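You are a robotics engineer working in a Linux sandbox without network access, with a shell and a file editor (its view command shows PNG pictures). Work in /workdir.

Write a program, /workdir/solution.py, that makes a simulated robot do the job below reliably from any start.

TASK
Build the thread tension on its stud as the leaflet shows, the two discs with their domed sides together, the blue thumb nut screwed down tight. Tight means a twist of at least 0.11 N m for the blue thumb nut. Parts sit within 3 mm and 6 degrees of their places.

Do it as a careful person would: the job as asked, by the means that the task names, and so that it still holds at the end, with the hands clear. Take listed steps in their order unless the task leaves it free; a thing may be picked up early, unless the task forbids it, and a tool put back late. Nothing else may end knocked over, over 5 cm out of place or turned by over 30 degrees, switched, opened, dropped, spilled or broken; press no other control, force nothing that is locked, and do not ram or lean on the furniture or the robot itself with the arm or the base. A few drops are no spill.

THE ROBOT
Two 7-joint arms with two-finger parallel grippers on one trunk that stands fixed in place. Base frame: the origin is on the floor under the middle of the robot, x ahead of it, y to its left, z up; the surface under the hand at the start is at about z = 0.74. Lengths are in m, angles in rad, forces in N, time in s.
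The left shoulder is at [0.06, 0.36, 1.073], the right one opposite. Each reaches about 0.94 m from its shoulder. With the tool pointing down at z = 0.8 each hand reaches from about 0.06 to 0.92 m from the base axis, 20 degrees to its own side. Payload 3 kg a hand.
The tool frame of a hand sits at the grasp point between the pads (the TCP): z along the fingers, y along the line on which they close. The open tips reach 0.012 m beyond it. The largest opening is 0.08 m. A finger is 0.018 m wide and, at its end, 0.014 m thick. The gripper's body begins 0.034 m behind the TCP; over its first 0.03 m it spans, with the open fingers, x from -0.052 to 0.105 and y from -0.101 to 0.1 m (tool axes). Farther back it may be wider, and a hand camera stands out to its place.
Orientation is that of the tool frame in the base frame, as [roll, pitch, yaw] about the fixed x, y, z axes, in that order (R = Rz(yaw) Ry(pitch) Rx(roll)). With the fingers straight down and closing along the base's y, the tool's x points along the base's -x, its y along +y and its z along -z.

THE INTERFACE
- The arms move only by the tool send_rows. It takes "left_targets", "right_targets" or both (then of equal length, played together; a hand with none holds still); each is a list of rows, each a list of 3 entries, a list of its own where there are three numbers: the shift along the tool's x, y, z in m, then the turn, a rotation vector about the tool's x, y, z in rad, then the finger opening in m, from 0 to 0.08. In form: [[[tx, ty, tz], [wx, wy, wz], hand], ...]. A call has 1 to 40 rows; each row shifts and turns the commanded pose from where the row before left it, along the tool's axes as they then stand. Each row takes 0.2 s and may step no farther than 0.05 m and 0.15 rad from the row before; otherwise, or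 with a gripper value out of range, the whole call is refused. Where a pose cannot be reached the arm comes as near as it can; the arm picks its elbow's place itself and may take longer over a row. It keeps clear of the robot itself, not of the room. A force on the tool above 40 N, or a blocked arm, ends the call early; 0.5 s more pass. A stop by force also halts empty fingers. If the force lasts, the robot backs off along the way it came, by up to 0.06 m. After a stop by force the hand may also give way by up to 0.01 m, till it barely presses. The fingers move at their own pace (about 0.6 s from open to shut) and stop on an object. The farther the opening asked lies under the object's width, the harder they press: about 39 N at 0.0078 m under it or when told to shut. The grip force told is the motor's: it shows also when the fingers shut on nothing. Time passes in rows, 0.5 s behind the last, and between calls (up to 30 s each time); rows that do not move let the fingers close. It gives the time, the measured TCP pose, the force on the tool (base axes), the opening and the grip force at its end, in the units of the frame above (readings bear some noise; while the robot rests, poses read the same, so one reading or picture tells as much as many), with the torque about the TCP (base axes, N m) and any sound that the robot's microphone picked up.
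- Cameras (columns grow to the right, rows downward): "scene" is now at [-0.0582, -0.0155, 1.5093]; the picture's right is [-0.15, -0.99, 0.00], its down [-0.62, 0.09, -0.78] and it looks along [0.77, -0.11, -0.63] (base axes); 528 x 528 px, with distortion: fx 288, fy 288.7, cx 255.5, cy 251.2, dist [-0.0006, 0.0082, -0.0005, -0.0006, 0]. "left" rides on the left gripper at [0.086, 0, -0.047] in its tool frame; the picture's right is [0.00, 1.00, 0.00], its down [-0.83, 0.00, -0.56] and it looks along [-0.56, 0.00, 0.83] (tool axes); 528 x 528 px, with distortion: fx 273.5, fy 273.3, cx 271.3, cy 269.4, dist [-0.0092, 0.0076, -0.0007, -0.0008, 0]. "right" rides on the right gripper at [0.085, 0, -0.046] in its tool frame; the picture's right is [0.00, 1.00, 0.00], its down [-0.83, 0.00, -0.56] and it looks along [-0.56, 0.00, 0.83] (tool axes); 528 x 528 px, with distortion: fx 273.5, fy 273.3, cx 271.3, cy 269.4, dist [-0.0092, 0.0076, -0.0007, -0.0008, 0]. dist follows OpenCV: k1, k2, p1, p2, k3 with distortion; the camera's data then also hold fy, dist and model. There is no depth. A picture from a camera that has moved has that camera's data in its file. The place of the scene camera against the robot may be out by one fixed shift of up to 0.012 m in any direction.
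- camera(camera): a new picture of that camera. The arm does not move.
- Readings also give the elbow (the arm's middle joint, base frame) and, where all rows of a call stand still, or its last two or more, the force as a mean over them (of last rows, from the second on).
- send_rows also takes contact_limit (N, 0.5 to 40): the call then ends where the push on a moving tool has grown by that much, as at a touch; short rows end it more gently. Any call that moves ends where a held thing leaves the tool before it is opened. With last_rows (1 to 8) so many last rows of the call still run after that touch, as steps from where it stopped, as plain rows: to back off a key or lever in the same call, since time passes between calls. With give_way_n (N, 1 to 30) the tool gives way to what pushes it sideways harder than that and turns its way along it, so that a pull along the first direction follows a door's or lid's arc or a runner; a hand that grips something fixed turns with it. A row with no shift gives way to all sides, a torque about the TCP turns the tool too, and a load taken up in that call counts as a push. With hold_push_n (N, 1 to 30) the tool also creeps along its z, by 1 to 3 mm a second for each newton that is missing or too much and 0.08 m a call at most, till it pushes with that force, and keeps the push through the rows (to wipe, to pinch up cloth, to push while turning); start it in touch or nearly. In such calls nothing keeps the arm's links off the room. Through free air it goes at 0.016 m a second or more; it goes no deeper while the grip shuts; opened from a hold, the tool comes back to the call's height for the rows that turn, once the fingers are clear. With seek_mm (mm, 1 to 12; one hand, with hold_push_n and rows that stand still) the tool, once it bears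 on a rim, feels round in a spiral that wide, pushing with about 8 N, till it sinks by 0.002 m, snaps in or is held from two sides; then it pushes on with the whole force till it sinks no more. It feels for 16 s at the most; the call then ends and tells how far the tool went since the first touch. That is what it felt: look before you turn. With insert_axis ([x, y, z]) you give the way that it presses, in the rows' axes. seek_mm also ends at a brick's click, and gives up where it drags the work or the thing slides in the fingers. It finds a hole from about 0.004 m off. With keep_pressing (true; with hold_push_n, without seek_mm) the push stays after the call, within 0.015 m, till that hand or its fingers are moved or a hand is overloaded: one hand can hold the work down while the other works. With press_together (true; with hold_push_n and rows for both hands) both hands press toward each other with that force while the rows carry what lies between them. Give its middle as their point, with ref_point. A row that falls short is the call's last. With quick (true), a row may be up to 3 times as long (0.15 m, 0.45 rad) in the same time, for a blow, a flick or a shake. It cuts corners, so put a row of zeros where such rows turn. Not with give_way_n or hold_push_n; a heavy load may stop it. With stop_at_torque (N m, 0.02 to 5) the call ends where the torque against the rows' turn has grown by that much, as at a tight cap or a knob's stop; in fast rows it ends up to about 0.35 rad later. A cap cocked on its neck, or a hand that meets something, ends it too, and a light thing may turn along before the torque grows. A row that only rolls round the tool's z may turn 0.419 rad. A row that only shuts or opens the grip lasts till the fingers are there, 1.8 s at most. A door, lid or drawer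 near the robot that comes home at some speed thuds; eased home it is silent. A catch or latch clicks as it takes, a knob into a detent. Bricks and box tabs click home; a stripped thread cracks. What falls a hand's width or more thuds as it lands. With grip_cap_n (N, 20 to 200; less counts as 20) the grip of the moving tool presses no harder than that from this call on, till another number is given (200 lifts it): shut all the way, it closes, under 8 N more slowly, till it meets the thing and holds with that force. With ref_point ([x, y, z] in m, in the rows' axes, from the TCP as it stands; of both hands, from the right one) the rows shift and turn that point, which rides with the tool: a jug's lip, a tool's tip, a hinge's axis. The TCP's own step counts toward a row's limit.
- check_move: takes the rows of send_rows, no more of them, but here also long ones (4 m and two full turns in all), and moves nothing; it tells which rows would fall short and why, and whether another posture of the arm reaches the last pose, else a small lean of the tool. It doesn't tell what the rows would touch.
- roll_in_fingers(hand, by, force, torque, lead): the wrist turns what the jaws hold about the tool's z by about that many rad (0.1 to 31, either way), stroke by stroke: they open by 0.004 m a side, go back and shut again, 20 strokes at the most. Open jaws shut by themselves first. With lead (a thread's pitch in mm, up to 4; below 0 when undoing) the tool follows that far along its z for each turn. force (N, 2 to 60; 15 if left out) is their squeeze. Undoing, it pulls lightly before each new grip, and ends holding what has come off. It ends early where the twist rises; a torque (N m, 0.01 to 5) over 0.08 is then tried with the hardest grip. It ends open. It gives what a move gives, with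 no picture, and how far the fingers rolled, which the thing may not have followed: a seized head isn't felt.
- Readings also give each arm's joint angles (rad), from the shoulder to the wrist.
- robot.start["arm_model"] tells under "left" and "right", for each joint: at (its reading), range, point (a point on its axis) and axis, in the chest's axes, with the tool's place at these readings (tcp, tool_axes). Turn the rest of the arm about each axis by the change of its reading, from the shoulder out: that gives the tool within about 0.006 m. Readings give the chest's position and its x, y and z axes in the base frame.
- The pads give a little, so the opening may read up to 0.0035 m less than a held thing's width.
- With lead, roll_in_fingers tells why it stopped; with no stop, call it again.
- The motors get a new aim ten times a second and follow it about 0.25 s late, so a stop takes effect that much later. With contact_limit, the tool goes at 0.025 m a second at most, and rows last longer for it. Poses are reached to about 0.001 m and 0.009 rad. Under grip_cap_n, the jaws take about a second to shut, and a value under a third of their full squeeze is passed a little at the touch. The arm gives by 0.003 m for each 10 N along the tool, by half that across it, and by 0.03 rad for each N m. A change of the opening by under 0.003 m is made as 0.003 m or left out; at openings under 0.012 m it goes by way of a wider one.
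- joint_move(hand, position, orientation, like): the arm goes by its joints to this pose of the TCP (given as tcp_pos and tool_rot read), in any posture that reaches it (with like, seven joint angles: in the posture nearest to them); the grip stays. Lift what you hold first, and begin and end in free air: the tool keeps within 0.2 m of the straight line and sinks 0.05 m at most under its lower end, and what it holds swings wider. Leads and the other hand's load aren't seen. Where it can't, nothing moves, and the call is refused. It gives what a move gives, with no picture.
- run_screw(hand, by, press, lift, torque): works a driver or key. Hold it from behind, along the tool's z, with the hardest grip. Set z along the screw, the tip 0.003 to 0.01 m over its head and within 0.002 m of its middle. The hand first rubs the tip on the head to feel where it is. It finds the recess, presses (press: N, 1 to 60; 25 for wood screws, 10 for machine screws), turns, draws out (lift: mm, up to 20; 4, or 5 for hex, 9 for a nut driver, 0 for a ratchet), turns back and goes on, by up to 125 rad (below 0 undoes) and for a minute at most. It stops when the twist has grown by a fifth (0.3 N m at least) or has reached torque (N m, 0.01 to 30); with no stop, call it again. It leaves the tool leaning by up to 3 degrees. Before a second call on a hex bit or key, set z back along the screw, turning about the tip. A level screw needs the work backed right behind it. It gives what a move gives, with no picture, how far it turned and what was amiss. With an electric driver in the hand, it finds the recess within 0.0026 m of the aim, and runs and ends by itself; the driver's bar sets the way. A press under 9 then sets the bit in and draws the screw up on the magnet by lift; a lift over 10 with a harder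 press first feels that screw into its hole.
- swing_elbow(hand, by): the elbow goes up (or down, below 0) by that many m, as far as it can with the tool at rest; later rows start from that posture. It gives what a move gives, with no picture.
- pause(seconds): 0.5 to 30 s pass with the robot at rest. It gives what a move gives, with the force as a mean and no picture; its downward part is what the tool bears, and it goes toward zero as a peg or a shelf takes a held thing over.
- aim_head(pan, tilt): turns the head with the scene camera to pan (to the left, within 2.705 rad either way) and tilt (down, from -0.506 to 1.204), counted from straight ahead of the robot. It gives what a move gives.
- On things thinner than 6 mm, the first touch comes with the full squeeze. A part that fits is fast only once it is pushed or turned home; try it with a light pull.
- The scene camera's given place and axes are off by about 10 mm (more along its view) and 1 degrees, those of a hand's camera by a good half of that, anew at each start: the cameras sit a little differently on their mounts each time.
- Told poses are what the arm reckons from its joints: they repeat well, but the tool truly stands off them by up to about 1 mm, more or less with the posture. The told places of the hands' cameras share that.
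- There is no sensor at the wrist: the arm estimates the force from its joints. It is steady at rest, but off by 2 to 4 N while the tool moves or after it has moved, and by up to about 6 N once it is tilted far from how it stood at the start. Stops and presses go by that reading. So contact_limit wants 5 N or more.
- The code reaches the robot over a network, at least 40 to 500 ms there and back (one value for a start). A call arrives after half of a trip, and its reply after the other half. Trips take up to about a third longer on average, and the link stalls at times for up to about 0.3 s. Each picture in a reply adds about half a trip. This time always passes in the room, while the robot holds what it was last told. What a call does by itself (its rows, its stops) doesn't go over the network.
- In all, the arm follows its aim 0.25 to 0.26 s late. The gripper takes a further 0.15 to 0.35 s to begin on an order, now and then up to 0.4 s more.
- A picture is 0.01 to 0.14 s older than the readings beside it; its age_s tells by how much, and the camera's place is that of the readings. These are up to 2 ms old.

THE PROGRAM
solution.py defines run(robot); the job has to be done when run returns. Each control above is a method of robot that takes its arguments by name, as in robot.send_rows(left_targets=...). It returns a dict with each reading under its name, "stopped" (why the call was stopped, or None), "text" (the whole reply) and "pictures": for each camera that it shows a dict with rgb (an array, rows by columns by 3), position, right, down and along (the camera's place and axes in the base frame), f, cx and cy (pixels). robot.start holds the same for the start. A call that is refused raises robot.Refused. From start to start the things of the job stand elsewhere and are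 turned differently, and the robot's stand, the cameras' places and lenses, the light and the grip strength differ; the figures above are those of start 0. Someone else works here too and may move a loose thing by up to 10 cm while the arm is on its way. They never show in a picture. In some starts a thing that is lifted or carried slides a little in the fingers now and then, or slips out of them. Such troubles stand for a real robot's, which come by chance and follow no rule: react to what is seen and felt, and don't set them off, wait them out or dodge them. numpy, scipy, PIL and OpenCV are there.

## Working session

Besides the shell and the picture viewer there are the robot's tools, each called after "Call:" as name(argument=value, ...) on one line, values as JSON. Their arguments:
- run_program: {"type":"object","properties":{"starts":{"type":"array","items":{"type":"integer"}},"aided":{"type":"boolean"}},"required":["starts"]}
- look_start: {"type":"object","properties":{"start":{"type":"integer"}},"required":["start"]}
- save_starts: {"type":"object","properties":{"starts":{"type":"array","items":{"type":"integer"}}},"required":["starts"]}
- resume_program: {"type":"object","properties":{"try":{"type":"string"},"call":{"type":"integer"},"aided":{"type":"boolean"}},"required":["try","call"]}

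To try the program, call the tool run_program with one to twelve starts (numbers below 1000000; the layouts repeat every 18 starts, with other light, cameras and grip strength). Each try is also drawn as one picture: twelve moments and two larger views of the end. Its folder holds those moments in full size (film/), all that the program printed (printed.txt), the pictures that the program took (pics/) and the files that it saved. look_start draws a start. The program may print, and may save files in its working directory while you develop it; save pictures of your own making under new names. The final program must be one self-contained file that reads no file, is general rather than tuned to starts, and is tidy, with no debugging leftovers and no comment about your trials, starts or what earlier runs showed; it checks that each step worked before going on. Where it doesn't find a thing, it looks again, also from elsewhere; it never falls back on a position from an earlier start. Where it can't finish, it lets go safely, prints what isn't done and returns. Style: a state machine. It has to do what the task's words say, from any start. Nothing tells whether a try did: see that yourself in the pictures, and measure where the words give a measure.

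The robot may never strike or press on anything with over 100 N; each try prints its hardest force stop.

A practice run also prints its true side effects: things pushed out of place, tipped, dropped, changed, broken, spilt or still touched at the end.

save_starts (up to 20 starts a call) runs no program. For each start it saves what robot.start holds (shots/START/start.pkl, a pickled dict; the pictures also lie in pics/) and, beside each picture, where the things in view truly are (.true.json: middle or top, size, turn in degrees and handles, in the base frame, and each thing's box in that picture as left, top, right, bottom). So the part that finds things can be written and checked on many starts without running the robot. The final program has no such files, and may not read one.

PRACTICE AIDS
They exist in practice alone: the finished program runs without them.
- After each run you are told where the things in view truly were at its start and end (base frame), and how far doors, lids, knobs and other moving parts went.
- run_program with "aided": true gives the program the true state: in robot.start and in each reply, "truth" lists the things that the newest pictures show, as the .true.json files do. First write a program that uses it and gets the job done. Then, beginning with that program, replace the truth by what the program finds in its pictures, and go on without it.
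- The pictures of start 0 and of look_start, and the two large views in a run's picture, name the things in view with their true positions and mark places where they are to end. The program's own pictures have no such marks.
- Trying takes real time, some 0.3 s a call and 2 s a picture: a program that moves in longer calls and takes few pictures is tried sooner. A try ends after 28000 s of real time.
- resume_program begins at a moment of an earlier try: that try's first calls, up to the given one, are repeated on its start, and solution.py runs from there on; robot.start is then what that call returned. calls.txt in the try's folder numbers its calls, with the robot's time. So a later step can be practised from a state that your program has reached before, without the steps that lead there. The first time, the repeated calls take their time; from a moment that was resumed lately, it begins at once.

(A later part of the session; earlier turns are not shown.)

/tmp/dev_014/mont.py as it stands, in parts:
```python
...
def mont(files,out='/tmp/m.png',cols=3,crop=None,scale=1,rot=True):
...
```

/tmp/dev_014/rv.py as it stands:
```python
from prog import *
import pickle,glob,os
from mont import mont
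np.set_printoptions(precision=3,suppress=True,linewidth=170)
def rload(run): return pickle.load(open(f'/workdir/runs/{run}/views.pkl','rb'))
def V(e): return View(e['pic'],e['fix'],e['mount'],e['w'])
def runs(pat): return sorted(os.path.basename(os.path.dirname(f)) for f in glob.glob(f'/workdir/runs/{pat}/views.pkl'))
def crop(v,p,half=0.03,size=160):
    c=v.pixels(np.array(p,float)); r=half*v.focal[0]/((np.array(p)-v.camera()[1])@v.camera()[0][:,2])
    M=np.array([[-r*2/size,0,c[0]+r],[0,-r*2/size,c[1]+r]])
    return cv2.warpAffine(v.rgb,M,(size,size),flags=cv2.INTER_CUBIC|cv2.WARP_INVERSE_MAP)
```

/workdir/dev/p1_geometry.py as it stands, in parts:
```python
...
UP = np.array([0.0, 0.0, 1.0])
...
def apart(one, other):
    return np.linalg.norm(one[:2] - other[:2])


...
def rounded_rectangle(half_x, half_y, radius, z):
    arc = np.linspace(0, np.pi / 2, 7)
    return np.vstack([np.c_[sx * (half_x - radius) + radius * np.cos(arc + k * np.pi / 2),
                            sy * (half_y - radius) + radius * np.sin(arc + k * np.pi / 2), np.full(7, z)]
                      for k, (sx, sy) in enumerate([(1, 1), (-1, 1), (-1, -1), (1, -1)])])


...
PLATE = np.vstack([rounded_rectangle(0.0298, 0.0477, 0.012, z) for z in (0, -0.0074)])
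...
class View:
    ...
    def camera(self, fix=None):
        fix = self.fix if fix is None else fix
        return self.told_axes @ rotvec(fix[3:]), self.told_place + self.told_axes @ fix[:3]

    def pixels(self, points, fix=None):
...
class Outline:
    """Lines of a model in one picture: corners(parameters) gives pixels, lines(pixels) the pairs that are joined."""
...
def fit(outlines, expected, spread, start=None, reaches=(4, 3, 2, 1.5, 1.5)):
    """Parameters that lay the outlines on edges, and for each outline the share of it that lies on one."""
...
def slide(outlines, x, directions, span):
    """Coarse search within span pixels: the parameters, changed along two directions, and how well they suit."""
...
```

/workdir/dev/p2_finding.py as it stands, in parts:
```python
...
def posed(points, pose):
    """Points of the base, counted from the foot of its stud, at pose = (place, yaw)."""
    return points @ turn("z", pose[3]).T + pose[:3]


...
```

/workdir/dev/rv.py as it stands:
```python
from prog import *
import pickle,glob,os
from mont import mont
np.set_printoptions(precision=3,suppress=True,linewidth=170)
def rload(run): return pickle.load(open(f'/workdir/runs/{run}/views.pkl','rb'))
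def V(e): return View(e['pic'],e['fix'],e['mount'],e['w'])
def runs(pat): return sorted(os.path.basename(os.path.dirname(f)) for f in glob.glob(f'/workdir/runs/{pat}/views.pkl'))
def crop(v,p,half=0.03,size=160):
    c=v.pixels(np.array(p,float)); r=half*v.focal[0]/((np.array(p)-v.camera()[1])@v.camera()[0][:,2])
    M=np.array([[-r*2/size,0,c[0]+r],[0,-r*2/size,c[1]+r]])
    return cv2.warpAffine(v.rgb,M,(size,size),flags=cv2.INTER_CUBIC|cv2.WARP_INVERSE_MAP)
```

```bash
cd /workdir; cat dev/p5_job.py
```

```text
# ---------------------------------------------------------------- the job

VANTAGES = ((0.55, 0.21, 1.08), (0.46, 0.34, 1.06), (0.64, 0.16, 1.05), (0.42, 0.16, 1.0))     # x, outward, z
PARKED = (0.38, 0.48, 1.0)
LEVELS = (PEG_Z, BOARD_Z, TABLE_Z, PLATE_Z)     # what a loose part can lie on
TIPS = 0.0123                                   # from the TCP to the finger tips
GRIP_N = 30
HOVER = 0.005                                   # from the stud's tip up to the part while it is aligned
NUDGES = 0.001 * np.array([(0.2, 0), (0.8, 0), (-0.4, 0), (0.5, 0.6), (0.5, -0.6), (1.4, 0), (-1, 0), (0, 1), (0, -1)])
TIGHT = 0.2                                     # N m; the task asks for 0.11 at least


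class State(Enum):
    SURVEY = auto()
    CHOOSE = auto()
    APPROACH = auto()
    GRASP = auto()
    LAY_DOWN = auto()
    CARRY = auto()
    ALIGN = auto()
    THREAD = auto()
    INSPECT = auto()
    SCREW = auto()
    WITHDRAW = auto()
    DONE = auto()


def apart(one, other):
    return np.linalg.norm(one[:2] - other[:2])


def at_height(place, z):
    return np.r_[place[:2], z]


def yaw_of(axes):
    return np.arctan2(-axes[0, 1], axes[1, 1])


class Job:
    def __init__(self, robot):
        self.arms = [Arm(robot, side) for side in ("left", "right")]
        self.arm = None             # the one at work
        self.room = None
        self.built = 0              # how many parts of the leaflet's order are in place
        self.views = []             # the pictures of the last survey
        self.ruled_out = []         # places in those pictures where the wanted part is not
        self.emptied = []           # places in those pictures that parts have been taken from
        self.target = None          # where the wanted part is thought to lie
        self.shunned = []           # yaws at which the hand met something on its way to the part
        self.held = None            # the pose of the part in the hand
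        self.surveys = self.attempts = 0    # for the part in work
        self.looks = self.misses = 0        # over the stud

    def run(self):
        state = State.SURVEY
        while state is not State.DONE:
            state = getattr(self, state.name.lower())()

    # ---- helpers

    @property
    def part(self):
        return LEAFLET_ORDER[self.built]

    @property
    def seat(self):
        """The height of the underside of the part in work, once it is in its place."""
        return PLATE_Z + sum(part.height for part in LEAFLET_ORDER[:self.built])

    def holding(self):
        return abs(self.arm.width - 2 * self.part.radius + 0.0015) < (0.006 if self.part is SPRING else 0.003)

    def travel(self, arm, place, yaw=0.0):
        """Takes a hand to a place at the height of travel or above it, keeping clear of tall things."""
        rows = arm.rows_to(at_height(arm.place, TRAVEL_Z), stride=0.02) if arm.place[2] < TRAVEL_Z - 0.01 else []
        if self.room and not self.room.way_is_clear(arm.place, yaw_of(arm.axes), place, yaw):
            back = min(arm.place[0], place[0]) - 0.1
            rows += arm.rows_to(np.r_[back, arm.place[1:]]) + arm.rows_to(np.r_[back, place[1:]], upright(yaw))
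        return arm.send(rows + arm.rows_to(place, upright(yaw)))

    def park(self, arm):
        place = np.multiply(PARKED, [1, arm.outward, 1])
        if np.linalg.norm(arm.place - place) > 0.03:
            self.travel(arm, place)

    def lost(self):
        print(f"The {self.part.name} has left the fingers; looking for it.")
        self.arm.grip(0.05)
        return State.SURVEY

    # ---- states

    def survey(self):
        """Both hands look over the table, each time from somewhere else."""
        self.surveys += 1
        if self.surveys > 2 * len(VANTAGES):
            print(f"Cannot find the {self.part.name if self.room else 'stud'}.")
            return State.WITHDRAW
        vantage = VANTAGES[(self.surveys - 1) % len(VANTAGES)]
        self.views, self.ruled_out, self.emptied = [], [], []
        for arm in sorted(self.arms, key=lambda arm: arm is not self.arm):
            arm.opening = 0.08
            self.travel(arm, np.multiply(vantage, [1, arm.outward, 1]))
            view = arm.look()
            if arm.fix_support < 0.6:
                arm.fix, arm.fix_support = calibrate_on_pads(view)
                view.fix = arm.fix
            self.views.append(view)
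        if self.room is None:
            base, sureness = max(map(find_base, self.views), key=lambda found: found[1])
            if sureness < 0.5:
                return State.SURVEY
            self.room = Room(base)
        self.room.learn(self.views)
        return State.CHOOSE

    def choose(self):
        """Takes the likeliest place of the wanted part from the survey."""
        part, candidates = self.part, []
        for view in self.views:
            for place, score in sightings(view, part, self.room.base):
                if all(apart(place, other) > 0.025 for other in self.ruled_out + self.emptied):
                    if part.colour == "steel":
                        score += 0.3 * ((unevenness(view, part, np.r_[place, 0, 0]) > 0.06) == (part is DOME_UP))
                    candidates.append((score, place))
        if not candidates:
            return State.SURVEY
        self.target, self.shunned = max(candidates, key=lambda candidate: candidate[0])[1], []
        return State.APPROACH

    def approach(self):
        """Brings a hand over the part and measures where it lies, from two heights."""
        part, base = self.part, self.room.base
        self.attempts += 1
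        if self.attempts > 20:
            print(f"Cannot get the {part.name} onto the stud.")
            return State.WITHDRAW
        able = [arm for arm in self.arms if arm.distance(self.target) < REACH]
        if not able:
            self.ruled_out.append(self.target)
            return State.CHOOSE
        arm = min(able, key=lambda arm: max(arm.distance(self.target), arm.distance(base)) - 0.03 * (arm is self.arm))
        self.park(self.arms[arm is self.arms[0]])
        self.arm, arm.opening = arm, 2 * part.radius + 0.016
        yaw = self.room.best_yaw(self.target + UP * part.grip_height, arm.opening, self.shunned)
        self.travel(arm, at_height(self.target, TRAVEL_Z), yaw)

        view = arm.look()
        for place, _ in sorted(sightings(view, part, base), key=lambda sighting: apart(sighting[0], self.target)):
            if all(apart(place, other) > 0.025 for other in self.ruled_out):
                high = locate(view, part, place, LEVELS)
                pose, sureness = max(high, key=lambda found: found[1])
                if sureness > 0.4 and is_part(view, part, pose):
                    break
        else:
            self.ruled_out.append(self.target)
            return State.CHOOSE
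        if apart(pose, self.target) > 0.03:
            self.emptied.append(self.target)
            self.target = pose[:3]
            return State.APPROACH

        arm.move(at_height(pose, PLATE_Z + 0.032), upright(yaw), stride=0.02)
        view = arm.look()
        low = [locate(view, part, guess, [level], span=0.005)[0] for (guess, _), level in zip(high, LEVELS)]
        misfit = [apart(one, other) - 0.003 * (a + b) for (one, a), (other, b) in zip(high, low)]
        level = int(np.argmin(misfit))
        if low[level][1] < 0.4 or apart(high[level][0], low[level][0]) > 0.003:
            return State.APPROACH
        if not is_part(view, part, low[level][0]):
            self.ruled_out.append(self.target)
            return State.CHOOSE
        self.target = at_height(low[level][0], LEVELS[level])
        return State.GRASP

    def grasp(self):
        """Sets the open fingers round the part, looks once more, shuts them and lifts."""
        part, arm, level = self.part, self.arm, self.target[2]
        yaw = self.room.best_yaw(self.target + UP * part.grip_height, arm.opening, self.shunned)
        arm.move(at_height(self.target, arm.place[2]), upright(yaw))
        if level == PEG_Z:
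            arm.lower(level + part.grip_height)
        elif not arm.lower(level + TIPS - 0.004, touch=6):
            arm.move(arm.place + UP * 0.0005)
        if arm.place[2] > level + max(part.grip_height, TIPS) + 0.002:
            self.shunned.append(yaw)
            return State.APPROACH

        view = arm.look()
        (pose, sureness), = locate(view, part, self.target, [level], span=0.004)
        if sureness < 0.5:      # the base may hide it from here
            pose = self.target
        if apart(pose, arm.place) > 0.004:
            return State.APPROACH
        if apart(pose, arm.place) > 0.0007:
            arm.move(at_height(pose, arm.place[2]))
        offset = (pose[:3] - arm.place) @ arm.axes @ DOWN_TOOL
        self.held = np.array([offset[0], 0, offset[2], 0, 0])
        arm.grip(0, grip_cap_n=GRIP_N)
        if not self.holding():
            arm.grip(2 * part.radius + 0.016)
            return State.APPROACH
        self.emptied.append(self.target)
        arm.move(arm.place + UP * 0.012, stride=0.006)
        return State.CARRY if arm.distance(self.room.base) < REACH + 0.01 else State.LAY_DOWN

    def lay_down(self):
        """Puts the held part on the bare table, where either hand can take it afresh."""
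        part, arm = self.part, self.arm
        spot = self.room.free_spot(self.arms)
        self.travel(arm, at_height(spot, TRAVEL_Z), self.room.best_yaw(spot + UP * TIPS))
        if self.holding():
            arm.move(at_height(spot, TABLE_Z + 0.035), stride=0.025)
        if not self.holding():
            return self.lost()
        arm.lower(TABLE_Z + TIPS - 0.004, touch=6)
        arm.send(arm.rows_to(arm.place + UP * 0.0003) + arm.still_rows(1, 2 * part.radius + 0.016))
        self.target, self.shunned = spot, []
        return State.APPROACH

    def carry(self):
        """Takes the held part over the stud."""
        above = at_height(self.room.base, TRAVEL_Z)
        self.travel(self.arm, above, self.room.best_yaw(at_height(above, TIP_Z)))
        self.looks = self.misses = 0
        return State.ALIGN

    def align(self):
        """Measures the part's hole and the stud's tip in one picture, and brings the one over the other."""
        part, arm = self.part, self.arm
        if not self.holding():
            return self.lost()
        view = arm.look()
        self.looks += 1
        self.held, _ = find_in_hand(view, part, self.held)
        body = in_hand(view)(part_points(part, rings(part.profile), self.held))
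        tip, _ = find_stud(view, self.room.base, self.seat, view.hand_mask | view.covered_by([body], 3))
        nudge = arm.axes @ np.r_[NUDGES[self.misses], 0]
        miss = tip + nudge + UP * HOVER - in_hand(view)(self.held[:3])
        if np.linalg.norm(miss[:2]) < 0.0004 and abs(miss[2]) < 0.002 or self.looks > 4:
            return State.THREAD
        arm.move(arm.place + miss, upright(yaw_of(arm.axes)), stride=0.004, contact_limit=8)
        return State.ALIGN

    def thread(self):
        """Lowers the part onto the stud and lets it slide home; where it meets the tip, backs off for a new try."""
        part, arm = self.part, self.arm
        arm.lower(max(TIP_Z - 0.027, self.seat + (0.002 if part is NUT else 0.005)) - self.held[2])
        if not self.holding():
            return self.lost()
        if arm.place[2] + self.held[2] > TIP_Z - 0.0025:
            arm.move(arm.place + UP * HOVER)
            self.looks, self.misses = 0, self.misses + 1
            return State.ALIGN if self.misses < len(NUDGES) else State.LAY_DOWN
        if part is NUT:
            return State.SCREW
        arm.grip(2 * part.radius + 0.01)
        return State.INSPECT

    def inspect(self):
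        """Checks that the part sits on the stud where the leaflet shows it."""
        part, arm = self.part, self.arm
        arm.opening = 0.05
        arm.move(at_height(arm.place, TRAVEL_Z), stride=0.02)
        view = arm.look()
        top = self.seat + part.height
        stack = rings(((DOME_UP.radius, PLATE_Z), (DOME_UP.radius, min(top, 0.795)), (NUT.radius, top)))
        hidden = view.hand_mask | view.covered_by([stack + at_height(self.room.base, 0)], 3)
        tip, _ = find_stud(view, self.room.base, min(top, TIP_Z - 0.002), hidden)
        (pose, sureness), = locate(view, part, at_height(tip, self.seat), [self.seat], span=0.005)
        if sureness < 0.35 or apart(pose, tip) > 0.0025 or not is_part(view, part, pose):
            print(f"The {part.name} is not in its place.")
            return State.SURVEY
        print(f"The {part.name} is in place.")
        self.built, self.surveys, self.attempts, self.ruled_out = self.built + 1, 0, 0, []
        return State.WITHDRAW if part is NUT else State.CHOOSE

    def screw(self):
        """Turns the nut down, in strokes that keep the hand clear of the leaflet, till it is tight."""
        arm = self.arm
        place, turned, tight = arm.place.copy(), 0.0, 0
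        first, last = self.room.stroke(place)
        while tight < 2 and turned < 9 * 2 * np.pi:
            arm.send(arm.still_rows(1, 2 * NUT.radius + 0.012)
                     + arm.rows_to(place - UP * PITCH * turned / (2 * np.pi), upright(first), swing=0.4),
                     grip_cap_n=200)
            tight = tight + 1 if arm.roll(first - last, TIGHT) else 0
            turned += arm.reply["fingers rolled"]
        return State.INSPECT

    def withdraw(self):
        """Takes both hands clear and tells what is left undone."""
        for arm in sorted(self.arms, key=lambda arm: arm is not self.arm):
            self.park(arm)
        if self.built < len(LEAFLET_ORDER):
            print("Not done:", ", ".join(part.name for part in LEAFLET_ORDER[self.built:]))
        return State.DONE


def run(robot):
    Job(robot).run()
```

View /workdir/start0/pics/000_scene.png

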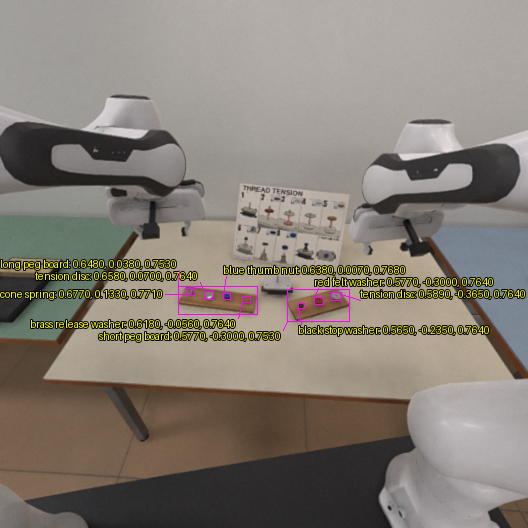

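```bash
cd /workdir/dev; cat mont.py; cat e11.py; cat t_meas.py; ls ../runs; python3 -c "
from rv import *
E=rload('015_start1')
print(len(E)); 
for i,e in enumerate(E[:16]): print(i,e['state'],e['built'],e['h'],e['n'])
mont([E[i]['pic']['rgb'] for i in (0,1,2,3,4,5)],3,True)
"
```

```text
import sys
from PIL import Image, ImageDraw
def mont(files,out='/tmp/m.png',cols=3,crop=None,scale=1,rot=True):
    ims=[]
    for f in files:
        im=Image.open(f).convert('RGB') if isinstance(f,str) else Image.fromarray(f)
        if crop: im=im.crop(crop)
        if rot: im=im.rotate(180)
        im=im.resize((int(im.width*scale),int(im.height*scale)),Image.BICUBIC)
        if isinstance(f,str): ImageDraw.Draw(im).text((3,3),f.split('/')[-1],fill=(255,255,0))
        ims.append(im)
    w,h=ims[0].size; rows=(len(ims)+cols-1)//cols
    M=Image.new('RGB',(w*cols,h*rows))
    for i,im in enumerate(ims): M.paste(im,((i%cols)*w,(i//cols)*h))
    M.save(out)

import random
def carry(self):
    arm=self.arm; _L['job']=self; _L['state']='DROP'
    random.seed(int(self.room.base[0]*1e5)+self.built)
    above=at_height(self.room.base,TRAVEL_Z)
    rows=arm.rows_to(at_height(arm.place,TRAVEL_Z),stride=0.02); start=arm.place.copy()
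    far=arm.rows_to(above,upright(0)); step=apart(start,above)/len(far)
    k=max(0,len(far)-int(round(random.uniform(0.10,0.18)/step)))
    for r in far[k:]: r[2]=0.06
    arm.opening=0.06; arm.send(rows+far)
    keep=self.views
    _L['state']='DROPSURVEY'; arm.opening=0.08; self.travel(arm,np.multiply(VANTAGES[0],[1,arm.outward,1])); arm.look()
    used=[np.array(t['centre']) for t in _L['now'] if t['name'][:4]==self.part.name[:4]]
    old=_L.setdefault('old',[])
    c=[t for t in _L['now'] if t['name'][:4]==self.part.name[:4] and all(np.linalg.norm(np.array(t['centre'])-o)>.004 for o in old) and not (t['tilt']==180 and abs(t['centre'][2]-.764)<.001)]
    if c:
        t=c[0]; p=np.array(t['centre']); old.append(p)
        print('The drop',self.built,(1e3*((p-at_height(self.room.base,0))@turn('z',self.room.base[3]))).round(),t['tilt'])
        _L['state']='DROPVIEW'; self.target=p; arm.opening=2*self.part.radius+0.016
        if arm.distance(p)<REACH:
            for yaw,z in ((0,TRAVEL_Z),(1.2,TRAVEL_Z),(-1.2,TRAVEL_Z)):
                if self.room.clearance(at_height(p,z),yaw)>0:
                    self.travel(arm,at_height(p,z),yaw); arm.look()
    else: print('The drop',self.built,'unseen')
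    self.built+=1; self.attempts=self.surveys=0; self.ruled_out=[]
    return State.CHOOSE if self.built<7 else State.WITHDRAW
Job.carry=carry
from rv import *
import sys,time,itertools
from multiprocessing import Pool
def cases():
    for r in runs('017_*'):
        L=rload(r)
        for b in range(7):
            E=[e for e in L if e['state']=='DROPVIEW' and e['built']==b]
            if len(E)>=2: yield r,b,E
def one(c):
    r,b,E=c; part=LEAFLET_ORDER[b]; p=E[0]['target']
    t=min([t for t in E[0]['truth']+E[1]['truth'] if t['name'][:4]==part.name[:4]],key=lambda t:np.linalg.norm(t['centre']-p))
    vs=[V(e) for e in E]
    # prefer views whose camera is away from the base
    vs.sort(key=lambda v:-apart(v.camera()[1],E[0]['base']))
    vs=vs[:2]; t0=time.time()
    pose,s=measure(vs,part,p+[.003,-.002,0]); lean=np.degrees(angle_between(pose[3:],UP))
    tt=t['tilt']; tl=180-tt if part is DOME_DOWN else tt
    d=np.mean([domedness(v,part,pose) for v in vs]) if part.colour=='steel' else 0
    if part.colour=='steel' and (d>0)!=(part is DOME_UP): lean=180-lean
    if not part.sided: tl=min(tl,180-tl)
    ims=[]
    for v in vs:
        w=View(dict(E[0]['pic'],rgb=v.rgb.copy())); w.__dict__.update({k:x for k,x in v.__dict__.items() if k!='rgb'})
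        for o in part_outlines(v,part,pose):
            for q in o.trace(pose,3)[0]: w.rgb[int(round(q[1])),int(round(q[0]))]=(0,255,0)
        im=crop(w,p,0.03,130).copy(); cv2.putText(im,f"{r[-2:]}.{b} {s:.2f}",(2,12),0,.4,(255,255,0)); ims.append(im)
    return f"{r[-2:]}.{b} s{s:.2f} err{((pose[:3]-p)*1e3).round(1)} lean {lean:.0f}/{tl} d{d:.1f} t{time.time()-t0:.1f}",s,np.linalg.norm(pose[:3]-p),abs(lean-tl),ims
if __name__=='__main__':
    R=Pool(2).map(one,list(cases())); ims=[]
    for txt,s,e,l,im in R:
        if s<.7 or e>.003 or l>6: print(txt); ims+=im
    print(len(R),np.percentile([r[1] for r in R],[10,50,90]),np.percentile([r[2] for r in R],[50,90])*1e3,np.percentile([r[3] for r in R],[50,90]))
    print(' '.join(r[0].split()[0]+r[0].split()[-2] for r in R if r[0].split()[0][-1] in '12'))
    mont(ims,cols=12,rot=False)
002_start0
003_start0
004_start0
005_start1
005_start10
005_start12
005_start17
005_start5
005_start8
006_start0
007_start0
008_start0
009_start0
010_start20
010_start21
010_start22
010_start24
010_start25
010_start27
010_start28
010_start29
010_start30
010_start31
010_start33
010_start35
011_start0
012_start0
013_start0
013_start17
014_start1
014_start10
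014_start11
014_start12
014_start2
014_start3
014_start4
014_start5
014_start6
014_start7
014_start8
014_start9
015_start1
015_start10
015_start11
015_start12
015_start13
015_start14
015_start3
015_start4
015_start5
015_start7
015_start8
015_start9
016_start6
017_start36
017_start38
017_start39
017_start40
017_start41
017_start42
017_start43
017_start45
017_start47
017_start48
017_start49
017_start50
63
0 SURVEY 0 left 2
1 SURVEY 0 right 4
2 APPROACH 0 right 7
3 APPROACH 0 right 9
4 GRASP 0 right 12
5 APPROACH 0 left 21
6 APPROACH 0 left 23
7 GRASP 0 left 27
8 ALIGN 0 left 32
9 ALIGN 0 left 34
10 THREAD 0 left 36
11 INSPECT 0 left 39
12 APPROACH 1 left 41
13 APPROACH 1 left 43
14 GRASP 1 left 46
15 ALIGN 1 left 50Traceback (most recent call last):
    format = EXTENSION[ext]
             ~~~~~~~~~^^^^^
KeyError: ''

The above exception was the direct cause of the following exception:

Traceback (most recent call last):
  File "<string>", line 6, in <module>
    mont([E[i]['pic']['rgb'] for i in (0,1,2,3,4,5)],3,True)
    ~~~~^^^^^^^^^^^^^^^^^^^^^^^^^^^^^^^^^^^^^^^^^^^^^^^^^^^^
  File "/workdir/dev/mont.py", line 15, in mont
    M.save(out)
    ~~~~~~^^^^^
ValueError: unknown file extension: 
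```

View /tmp/m.png

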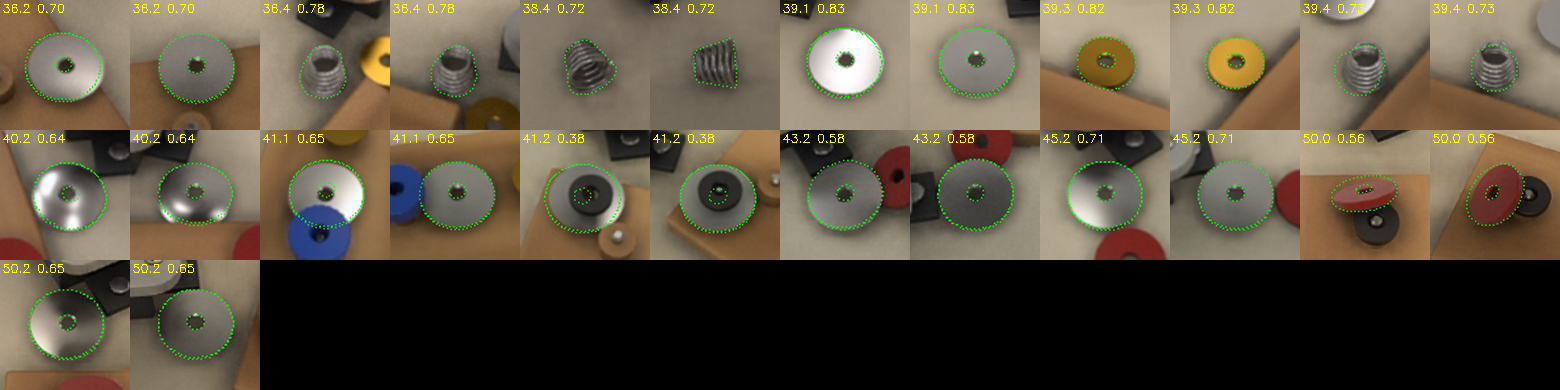

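```bash
cd /workdir/dev; python3 -c "
from rv import *
E=rload('015_start1')
mont([E[i]['pic']['rgb'] for i in (0,1,12,14,15,11)],cols=3,scale=0.9)
"; sed -n '/def find_in_hand/,/^$/p;/def in_hand/,/^$/p;/def locate/,/^$/p;/def is_part/,/^$/p' old015/p2_finding.py; grep -n "def " old015/p2_finding.py
```

```text
def locate(view, part, guess, heights, span=0.012):
    """Pose of a part that lies flat near the guess, at one of the heights, and how sure that is."""
    middle, outlines, found = UP * part.height / 2, part_outlines(view, part), []
    for z in heights:
        pose = np.r_[view.along_sight(guess[:3] + middle, z + middle[2]) - middle, 0, 0]
        reach = span * view.focal[0] / np.linalg.norm(pose[:3] - view.camera()[1])
        pose, _ = slide(outlines, pose, np.eye(5)[:2], int(reach) + 1)
        pose, support = fit(outlines, pose, [0.01, 0.01, 0.0005, 1e-4, 1e-4], reaches=(3, 2, 1.5, 1.5))
        found.append((pose, support[0] * min(1, 1.5 * colour_match(view, part, pose))))
    return found

def in_hand(view):
    """The frame of a held part: from the TCP, and with the base's axes when the tool is upright at yaw 0."""
    return lambda points: view.from_tool(points @ DOWN_TOOL)

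def find_in_hand(view, part, before):
    """Pose of the held part in the hand's frame, and how sure that is. It may have slid since it stood at before."""
    outlines, found = part_outlines(view, part, in_hand(view)), []
    for slid in (0, -0.002, 0.002, -0.004, 0.004, -0.006, 0.006, -0.008, -0.01):
        guess = before + [0, 0, slid, 0, 0]
        spread = [0.002, 0.0003, 0.002, 0.01, 0.15] if slid else [0.0004, 0.0003, 0.0004, 0.005, 0.02]
        pose, support = fit(outlines, guess, spread, reaches=(3, 2, 1.5, 1.5))
        found.append((pose, support[0] * min(1, 1.5 * colour_match(view, part, pose, in_hand(view)))))
        if found[0][1] > 0.8:
            break
    return max(found, key=lambda entry: entry[1] + 0.1 * (entry is found[0]))

def is_part(view, part, pose):
    if part is SPRING:
        return unevenness(view, part, pose) > 0.1
    return part.colour != "steel" or disc_side(view, part, pose) is part
5:def annulus(inner, outer):
11:def mean_over(image, kernel):
15:def widened(mask, distance):
19:def narrowed(mask, distance):
23:def peaks(score, least, most=4):
29:def posed(points, pose):
34:def find_base(view):
53:def hull_of(cells):
60:def find_stud(view, base, bare_from, hidden):
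62:    def outline(points):
70:def base_on_map(view, base, z):
75:def table_top(view, z):
80:def large_things(view, base, z):
88:def sightings(view, part, base):
109:def part_points(part, points, pose):
115:def part_outlines(view, part, frame=lambda points: points):
116:    def outline(profile, lines):
122:def sample(view, image, points):
130:def face_points(part, pose):
136:def colour_match(view, part, pose, frame=lambda points: points):
141:def locate(view, part, guess, heights, span=0.012):
153:def unevenness(view, part, pose, frame=lambda points: points):
159:def in_hand(view):
164:def find_in_hand(view, part, before):
177:def hole_rise(view, part, pose):
179:    def light(radius, z):
186:def disc_side(view, part, pose):
192:def is_part(view, part, pose):
```

View /tmp/m.png

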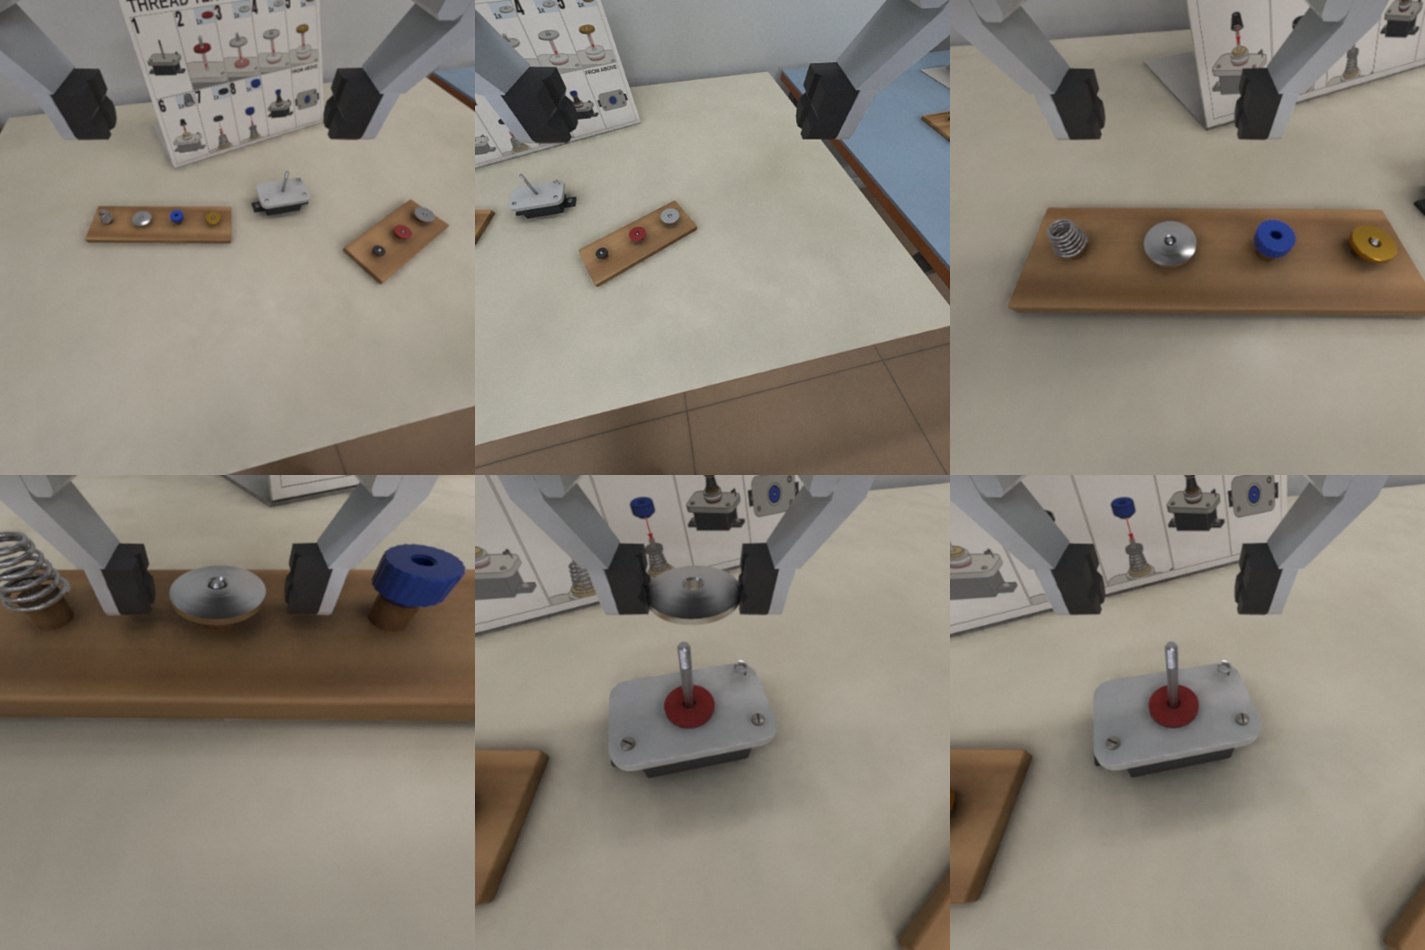

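```bash
cd /workdir/dev; cat > t_body.py <<'EOF'
from rv import *
ims=[]
for r,k in (('017_start36',None),('017_start40',None),('017_start43',None),('017_start41',None)):
    L=[e for e in rload(r) if e['state']=='DROPVIEW']
    L.sort(key=lambda e:-apart(V(e).camera()[1],e['base'])*(apart(V(e).tcp,e['base'])<0.09)*(abs(V(e).pixels(e['base'][:3])-264).max()<130))
    for e in L[:2]:
        v=V(e); b=e['base']
        pl=Outline(v,lambda x:v.pixels(posed(PLATE,x)),hidden=v.hand_mask)
        s,_=slide([pl],b,np.eye(4)[:2],25); b,sup=fit([pl],s,[.01,.01,1e-4,.1])
        big=cv2.resize((255*(v.rgb/255.)**0.55).astype(np.uint8),None,fx=4,fy=4,interpolation=cv2.INTER_CUBIC)
        def poly(P,c): cv2.polylines(big,[((v.pixels(posed(P,b))+.5)*4-.5).round().astype(np.int32)],True,c,1)
        poly(rounded_rectangle(.0298,.0477,.012,0),(0,255,0))
        poly(rounded_rectangle(.022,.040,.001,-.038),(255,0,0))
        poly(rounded_rectangle(.013,.064,.001,-.034),(255,255,0))
        c=(v.pixels(b[:3]-UP*.02)*4).astype(int); big=cv2.copyMakeBorder(big,600,600,600,600,0)[c[1]+600-480:c[1]+600+480,c[0]+600-480:c[0]+600+480]
        ims.append(cv2.resize(big,(400,400),interpolation=cv2.INTER_AREA))
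mont(ims,cols=4)
EOF
python3 t_body.py
```

```text
(no output)
```

View /tmp/m.png

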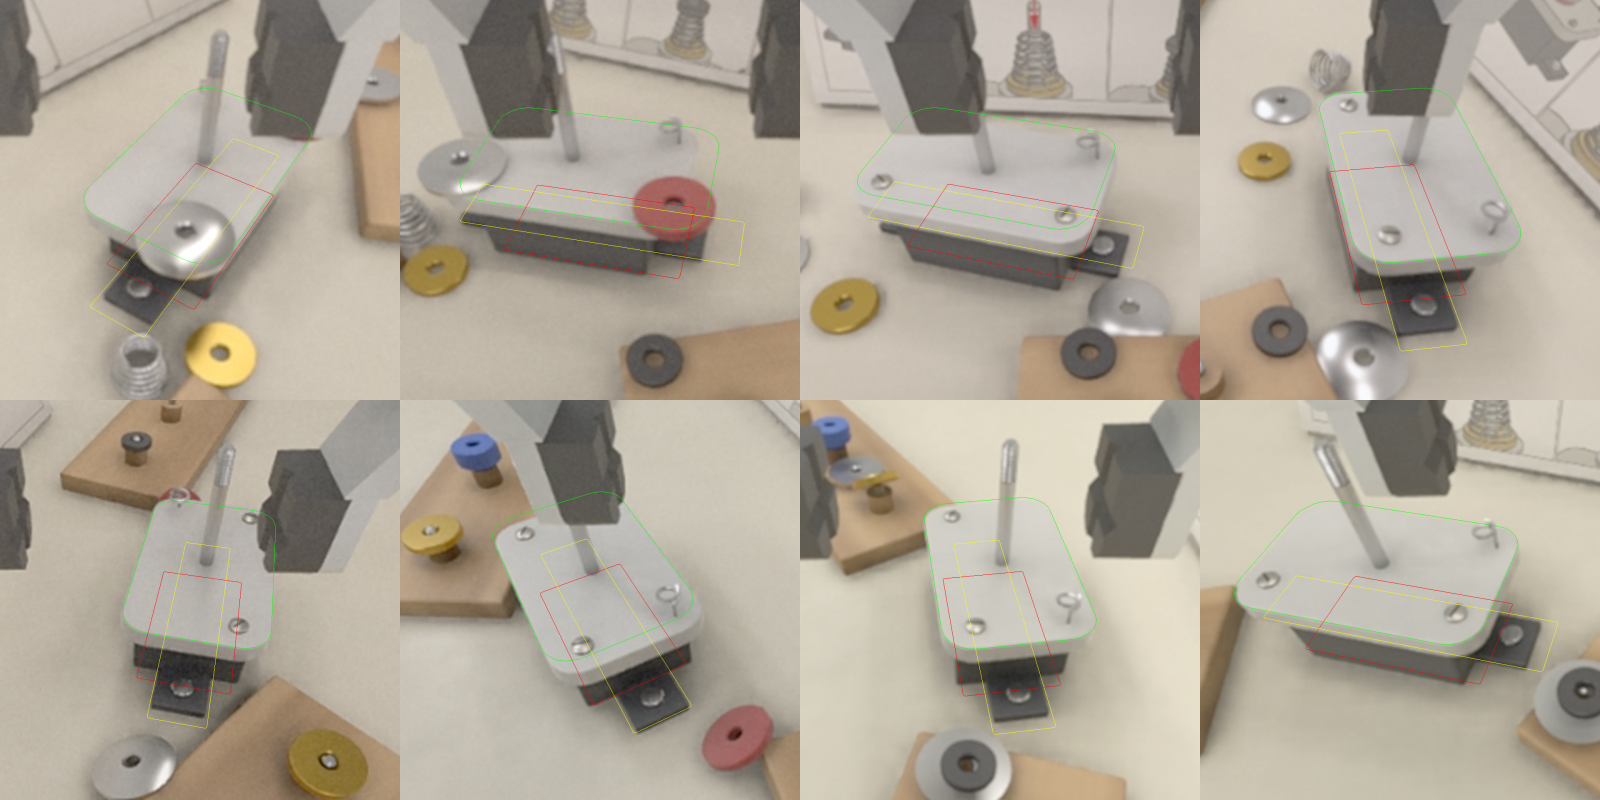

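```bash
cd /workdir/dev; tail -30 e10.py; cd ../runs; cat 016_start6/printed.txt | head -30; grep -h -B3 "find_in_hand" 015_start*/log.txt | grep -E "^ALIGN|find_in_hand" | awk '/^ALIGN/{b=$4} /find_in_hand/{print b,$NF}' | sort | awk '{a[$1]=a[$1]" "$2} END{for(k in a) print k,a[k]}' | sort | cut -c1-150; sed -n 1,60p 015_start3/log.txt | cut -c1-170
```

```text
def run(robot):
    import pickle
    L,R=Arm(robot,'left'),Arm(robot,'right'); out=[]
    def snap(tag):
        a=L.look(); b=R.look()
        out.append((tag,a,b)); print(tag,L.place.round(3),R.place.round(3),L.read('joint angles'),R.read('joint angles'))
    def go(arm,p,ax):
        p0,a0=arm.place,arm.axes
        rows=arm.rows_to(np.array(p),ax); ok=arm.send(rows); print(arm.side,ok,arm.reply['stopped'])
    go(L,[.5,.16,1.0],turn('x',-np.pi/2)@upright(0.0))
    go(R,[.55,-.06,1.0],turn('x',np.pi/2)@upright(np.pi/2))
    snap('a')
    go(R,[.5,-.03,1.0],turn('x',np.pi/2)@upright(np.pi/2)); go(L,[.5,.05,1.0],turn('x',-np.pi/2)@upright(0.0))
    snap('b')
    go(R,[.6,-.12,0.95],upright(0)); go(L,[.42,.08,0.98],turn('x',-np.pi/2)@upright(0.0))
    snap('c')
    go(L,[.5,.08,0.98],turn('z',-.6)@turn('x',-np.pi/2)@upright(0.0))
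    snap('d')
    go(R,[.6,-.12,0.95],upright(-1.2))
    snap('e')
    pickle.dump([(t,a.__dict__,b.__dict__) for t,a,b in out],open('hands.pkl','wb'))
left True None
right True None
a [0.5  0.16 1.  ] [ 0.55 -0.06  1.  ] [ 0.009  0.173 -0.028  2.456  1.56   1.587 -1.059] [ 0.255  0.302 -0.051  2.257  1.747  1.47  -2.564]
right True None
left True None
b [0.499 0.05  0.999] [ 0.501 -0.029  1.   ] [ 0.147  0.204  0.11   2.409  1.782  1.426 -1.059] [ 3.020e-01  2.110e-01  2.000e-03  2.395e+00  1.841e+00  1.410e+00
 -2.630e+00]
right True None
left True None
c [0.421 0.08  0.981] [ 0.599 -0.121  0.951] [ 0.122  0.075  0.098  2.658  1.765  1.475 -1.166] [ 0.621  0.269 -0.213  2.051  0.073  0.82   0.375]
left True None
d [0.5   0.079 0.981] [ 0.599 -0.121  0.951] [ 0.093  0.51   0.073  1.984  1.183  1.812 -0.958] [ 0.621  0.269 -0.213  2.051  0.073  0.82   0.375]
right True None
e [0.5   0.079 0.981] [ 0.6   -0.119  0.949] [ 0.093  0.51   0.073  1.984  1.183  1.812 -0.958] [ 0.742  0.29  -0.337  2.035  0.129  0.841  1.532]
built0  0.91 0.92 0.93 0.94 0.94 0.94 0.94 0.94 0.95 0.95 0.95 0.95 0.96 0.96 0.96 0.96 0.96 0.96 0.96 0.96 0.96 0.96 0.96 0.97 0.97 0.97 0.97 0.97 0.
built1  0.12 0.14 0.14 0.14 0.14 0.15 0.15 0.15 0.16 0.16 0.16 0.18 0.18 0.18 0.18 0.19 0.19 0.21 0.21 0.23 0.23 0.38 0.39 0.40 0.40 0.40 0.41 0.43 0.
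built2  0.49 0.50 0.79 0.81 0.81 0.81 0.82 0.83 0.84 0.86 0.86 0.87 0.87 0.88 0.89 0.90 0.90 0.90 0.91 0.93 0.93 0.93 0.94 0.94 0.94 0.95 0.95 0.95 0.
built3  0.48 0.53 0.55 0.58 0.59 0.59 0.63 0.64 0.66 0.81 0.84 0.85 0.85 0.85 0.87 0.89 0.90 0.91 0.93 0.93 0.93 0.94 0.94 0.94 0.94 0.95 0.95 0.95 0.
built4  0.62 0.63 0.67 0.67 0.67 0.70 0.71 0.71 0.72 0.73 0.73 0.74 0.74 0.76 0.76 0.76 0.77 0.77 0.79 0.79 0.80 0.80 0.80 0.81 0.82 0.82 0.83 0.84 0.
built5  0.70 0.87 0.88 0.89 0.91 0.92 0.93 0.93 0.93 0.93 0.94 0.95 0.95 0.95 0.95 0.96 0.96 0.96 0.96 0.97 0.97 0.98 0.98 0.98 0.98 0.98 0.98 0.98 0.
built6  0.85 0.90 0.92 0.93 0.94 0.94 0.95 0.95 0.95 0.95 0.96 0.96 0.96 0.96 0.96 0.97 0.97 0.97 0.97 0.97 0.98 0.99 0.99 0.99 0.99 0.99 0.99 0.99 0.
SURVEY t0 #None built0  
  view0 #2 left tcp[550.1 209.9 1080.2] yaw0.00 w0.08 truth[([0.558, -0.084, 0.764], 0)]
  view1 #4 right tcp[550.6 -210.2 1079.9] yaw0.00 w0.08 truth[([0.558, -0.084, 0.764], 0)]
CHOOSE t3.5 #4 built0  
APPROACH t3.5 #4 built0 [555.8 -83.5 762.0] 
  view2 #7 left tcp[555.1 -83.7 857.0] yaw0.00 w0.046 truth[([0.558, -0.084, 0.764], 0)]
      locate [558.2 -84.3 761.9]0.80 [566.1 -85.6 750.1]0.56 [571.8 -82.5 740.0]0.46 [546.4 -83.2 778.0]0.51
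  view3 #9 left tcp[558.9 -84.1 810.9] yaw0.00 w0.046 truth[([0.558, -0.084, 0.764], 0)]
      locate [558.2 -83.8 762.2]0.92
      locate [569.9 -82.2 750.0]0.46
      locate [578.5 -80.8 740.1]0.35
      locate [541.6 -83.1 777.9]0.26
GRASP t13.1 #9 built0 [558.2 -83.8 762.0] 
  view4 #12 left tcp[557.7 -83.5 770.8] yaw0.00 w0.046 truth[([0.558, -0.084, 0.764], 0)]
      locate [557.7 -83.3 762.5]0.92
CARRY t20.2 #14 built0 [558.2 -83.8 762.0] [0.0 0.0 -8.3 0.0 0.0]
ALIGN t23.0 #15 built0 [558.2 -83.8 762.0] [0.0 0.0 -8.3 0.0 0.0]
  view5 #16 left tcp[652.6 82.7 858.9] yaw0.00 w0.0289 truth[([0.653, 0.083, 0.852], 0)]
      find_in_hand [-0.0 0.2 -8.4 -2.2 7.9] 0.98
      find_stud [654.1 85.1 826.7] 0.95
ALIGN t25.1 #17 built0 [558.2 -83.8 762.0] [-0.0 0.2 -8.4 -2.2 7.9]
  view6 #18 left tcp[654.0 84.8 839.6] yaw0.00 w0.0289 truth[([0.654, 0.085, 0.833], 0)]
      find_in_hand [-0.0 0.2 -8.4 -3.9 7.9] 0.95
      find_stud [654.1 85.4 826.5] 0.94
ALIGN t26.4 #19 built0 [558.2 -83.8 762.0] [-0.0 0.2 -8.4 -3.9 7.9]
  view7 #20 left tcp[654.0 84.8 839.7] yaw0.00 w0.0289 truth[([0.654, 0.085, 0.833], 0)]
      find_in_hand [-0.0 0.2 -8.4 -4.6 8.2] 0.96
      find_stud [654.1 85.5 826.5] 0.94
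ALIGN t27.8 #21 built0 [558.2 -83.8 762.0] [-0.0 0.2 -8.4 -4.6 8.2]
  view8 #22 left tcp[653.8 85.7 839.7] yaw0.00 w0.0289 truth[([0.654, 0.086, 0.833], 0)]
      find_in_hand [-0.0 0.2 -8.4 -5.4 7.5] 0.96
      find_stud [653.9 85.3 826.3] 0.96
ALIGN t29.1 #23 built0 [558.2 -83.8 762.0] [-0.0 0.2 -8.4 -5.4 7.5]
  view9 #24 left tcp[653.8 85.7 839.5] yaw0.00 w0.0289 truth[([0.654, 0.086, 0.833], 0)]
      find_in_hand [0.0 0.2 -8.5 -5.7 7.6] 0.98
      find_stud [653.9 85.3 826.3] 0.96
THREAD t29.1 #24 built0 [558.2 -83.8 762.0] [0.0 0.2 -8.5 -5.7 7.6]
    #25 t31.1 STOP stopped in row 4 (left hand): the force on the tool changed by as much as was asked |  z=[0.6538, 0.0854, 0.8343] w=0.0289
  view10 #26 left tcp[654.1 85.3 834.0] yaw0.00 w0.0289 truth[([0.654, 0.085, 0.827], 0)]
   LOWERED 0 left blocked before [-0.1 0.6] after [0.2 0.2 -0.8]
ALIGN t32.4 #27 built0 [558.2 -83.8 762.0] [0.0 0.2 -8.5 -5.7 7.6]
  view11 #28 left tcp[653.6 85.3 838.8] yaw0.00 w0.0289 truth[([0.654, 0.085, 0.832], 0)]
      find_in_hand [0.0 0.2 -8.5 -5.1 14.4] 0.99
      find_stud [654.1 85.2 826.4] 0.95
ALIGN t33.7 #29 built0 [558.2 -83.8 762.0] [0.0 0.2 -8.5 -5.1 14.4]
  view12 #30 left tcp[653.4 84.6 839.9] yaw0.00 w0.0289 truth[([0.654, 0.085, 0.833], 1)]
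      find_in_hand [0.0 0.2 -8.5 -5.1 14.3] 0.97
      find_stud [653.9 85.3 826.3] 0.94
ALIGN t35.1 #31 built0 [558.2 -83.8 762.0] [0.0 0.2 -8.5 -5.1 14.3]
  view13 #32 left tcp[652.9 85.0 839.7] yaw0.00 w0.0289 truth[([0.653, 0.085, 0.833], 0)]
      find_in_hand [0.0 0.2 -8.5 -4.7 14.4] 0.99
      find_stud [654.1 85.2 826.2] 0.94
ALIGN t36.5 #33 built0 [558.2 -83.8 762.0] [0.0 0.2 -8.5 -4.7 14.4]
  view14 #34 left tcp[652.9 85.0 839.6] yaw0.00 w0.0289 truth[([0.653, 0.085, 0.833], 0)]
      find_in_hand [0.0 0.2 -8.5 -4.3 14.3] 0.99
      find_stud [654.2 85.2 826.1] 0.95
ALIGN t37.9 #35 built0 [558.2 -83.8 762.0] [0.0 0.2 -8.5 -4.3 14.3]
  view15 #36 left tcp[653.7 85.0 839.8] yaw0.00 w0.0289 truth[([0.654, 0.085, 0.833], 0)]
      find_in_hand [0.0 0.2 -8.5 -4.5 14.6] 0.97
      find_stud [654.0 85.2 826.4] 0.94
```

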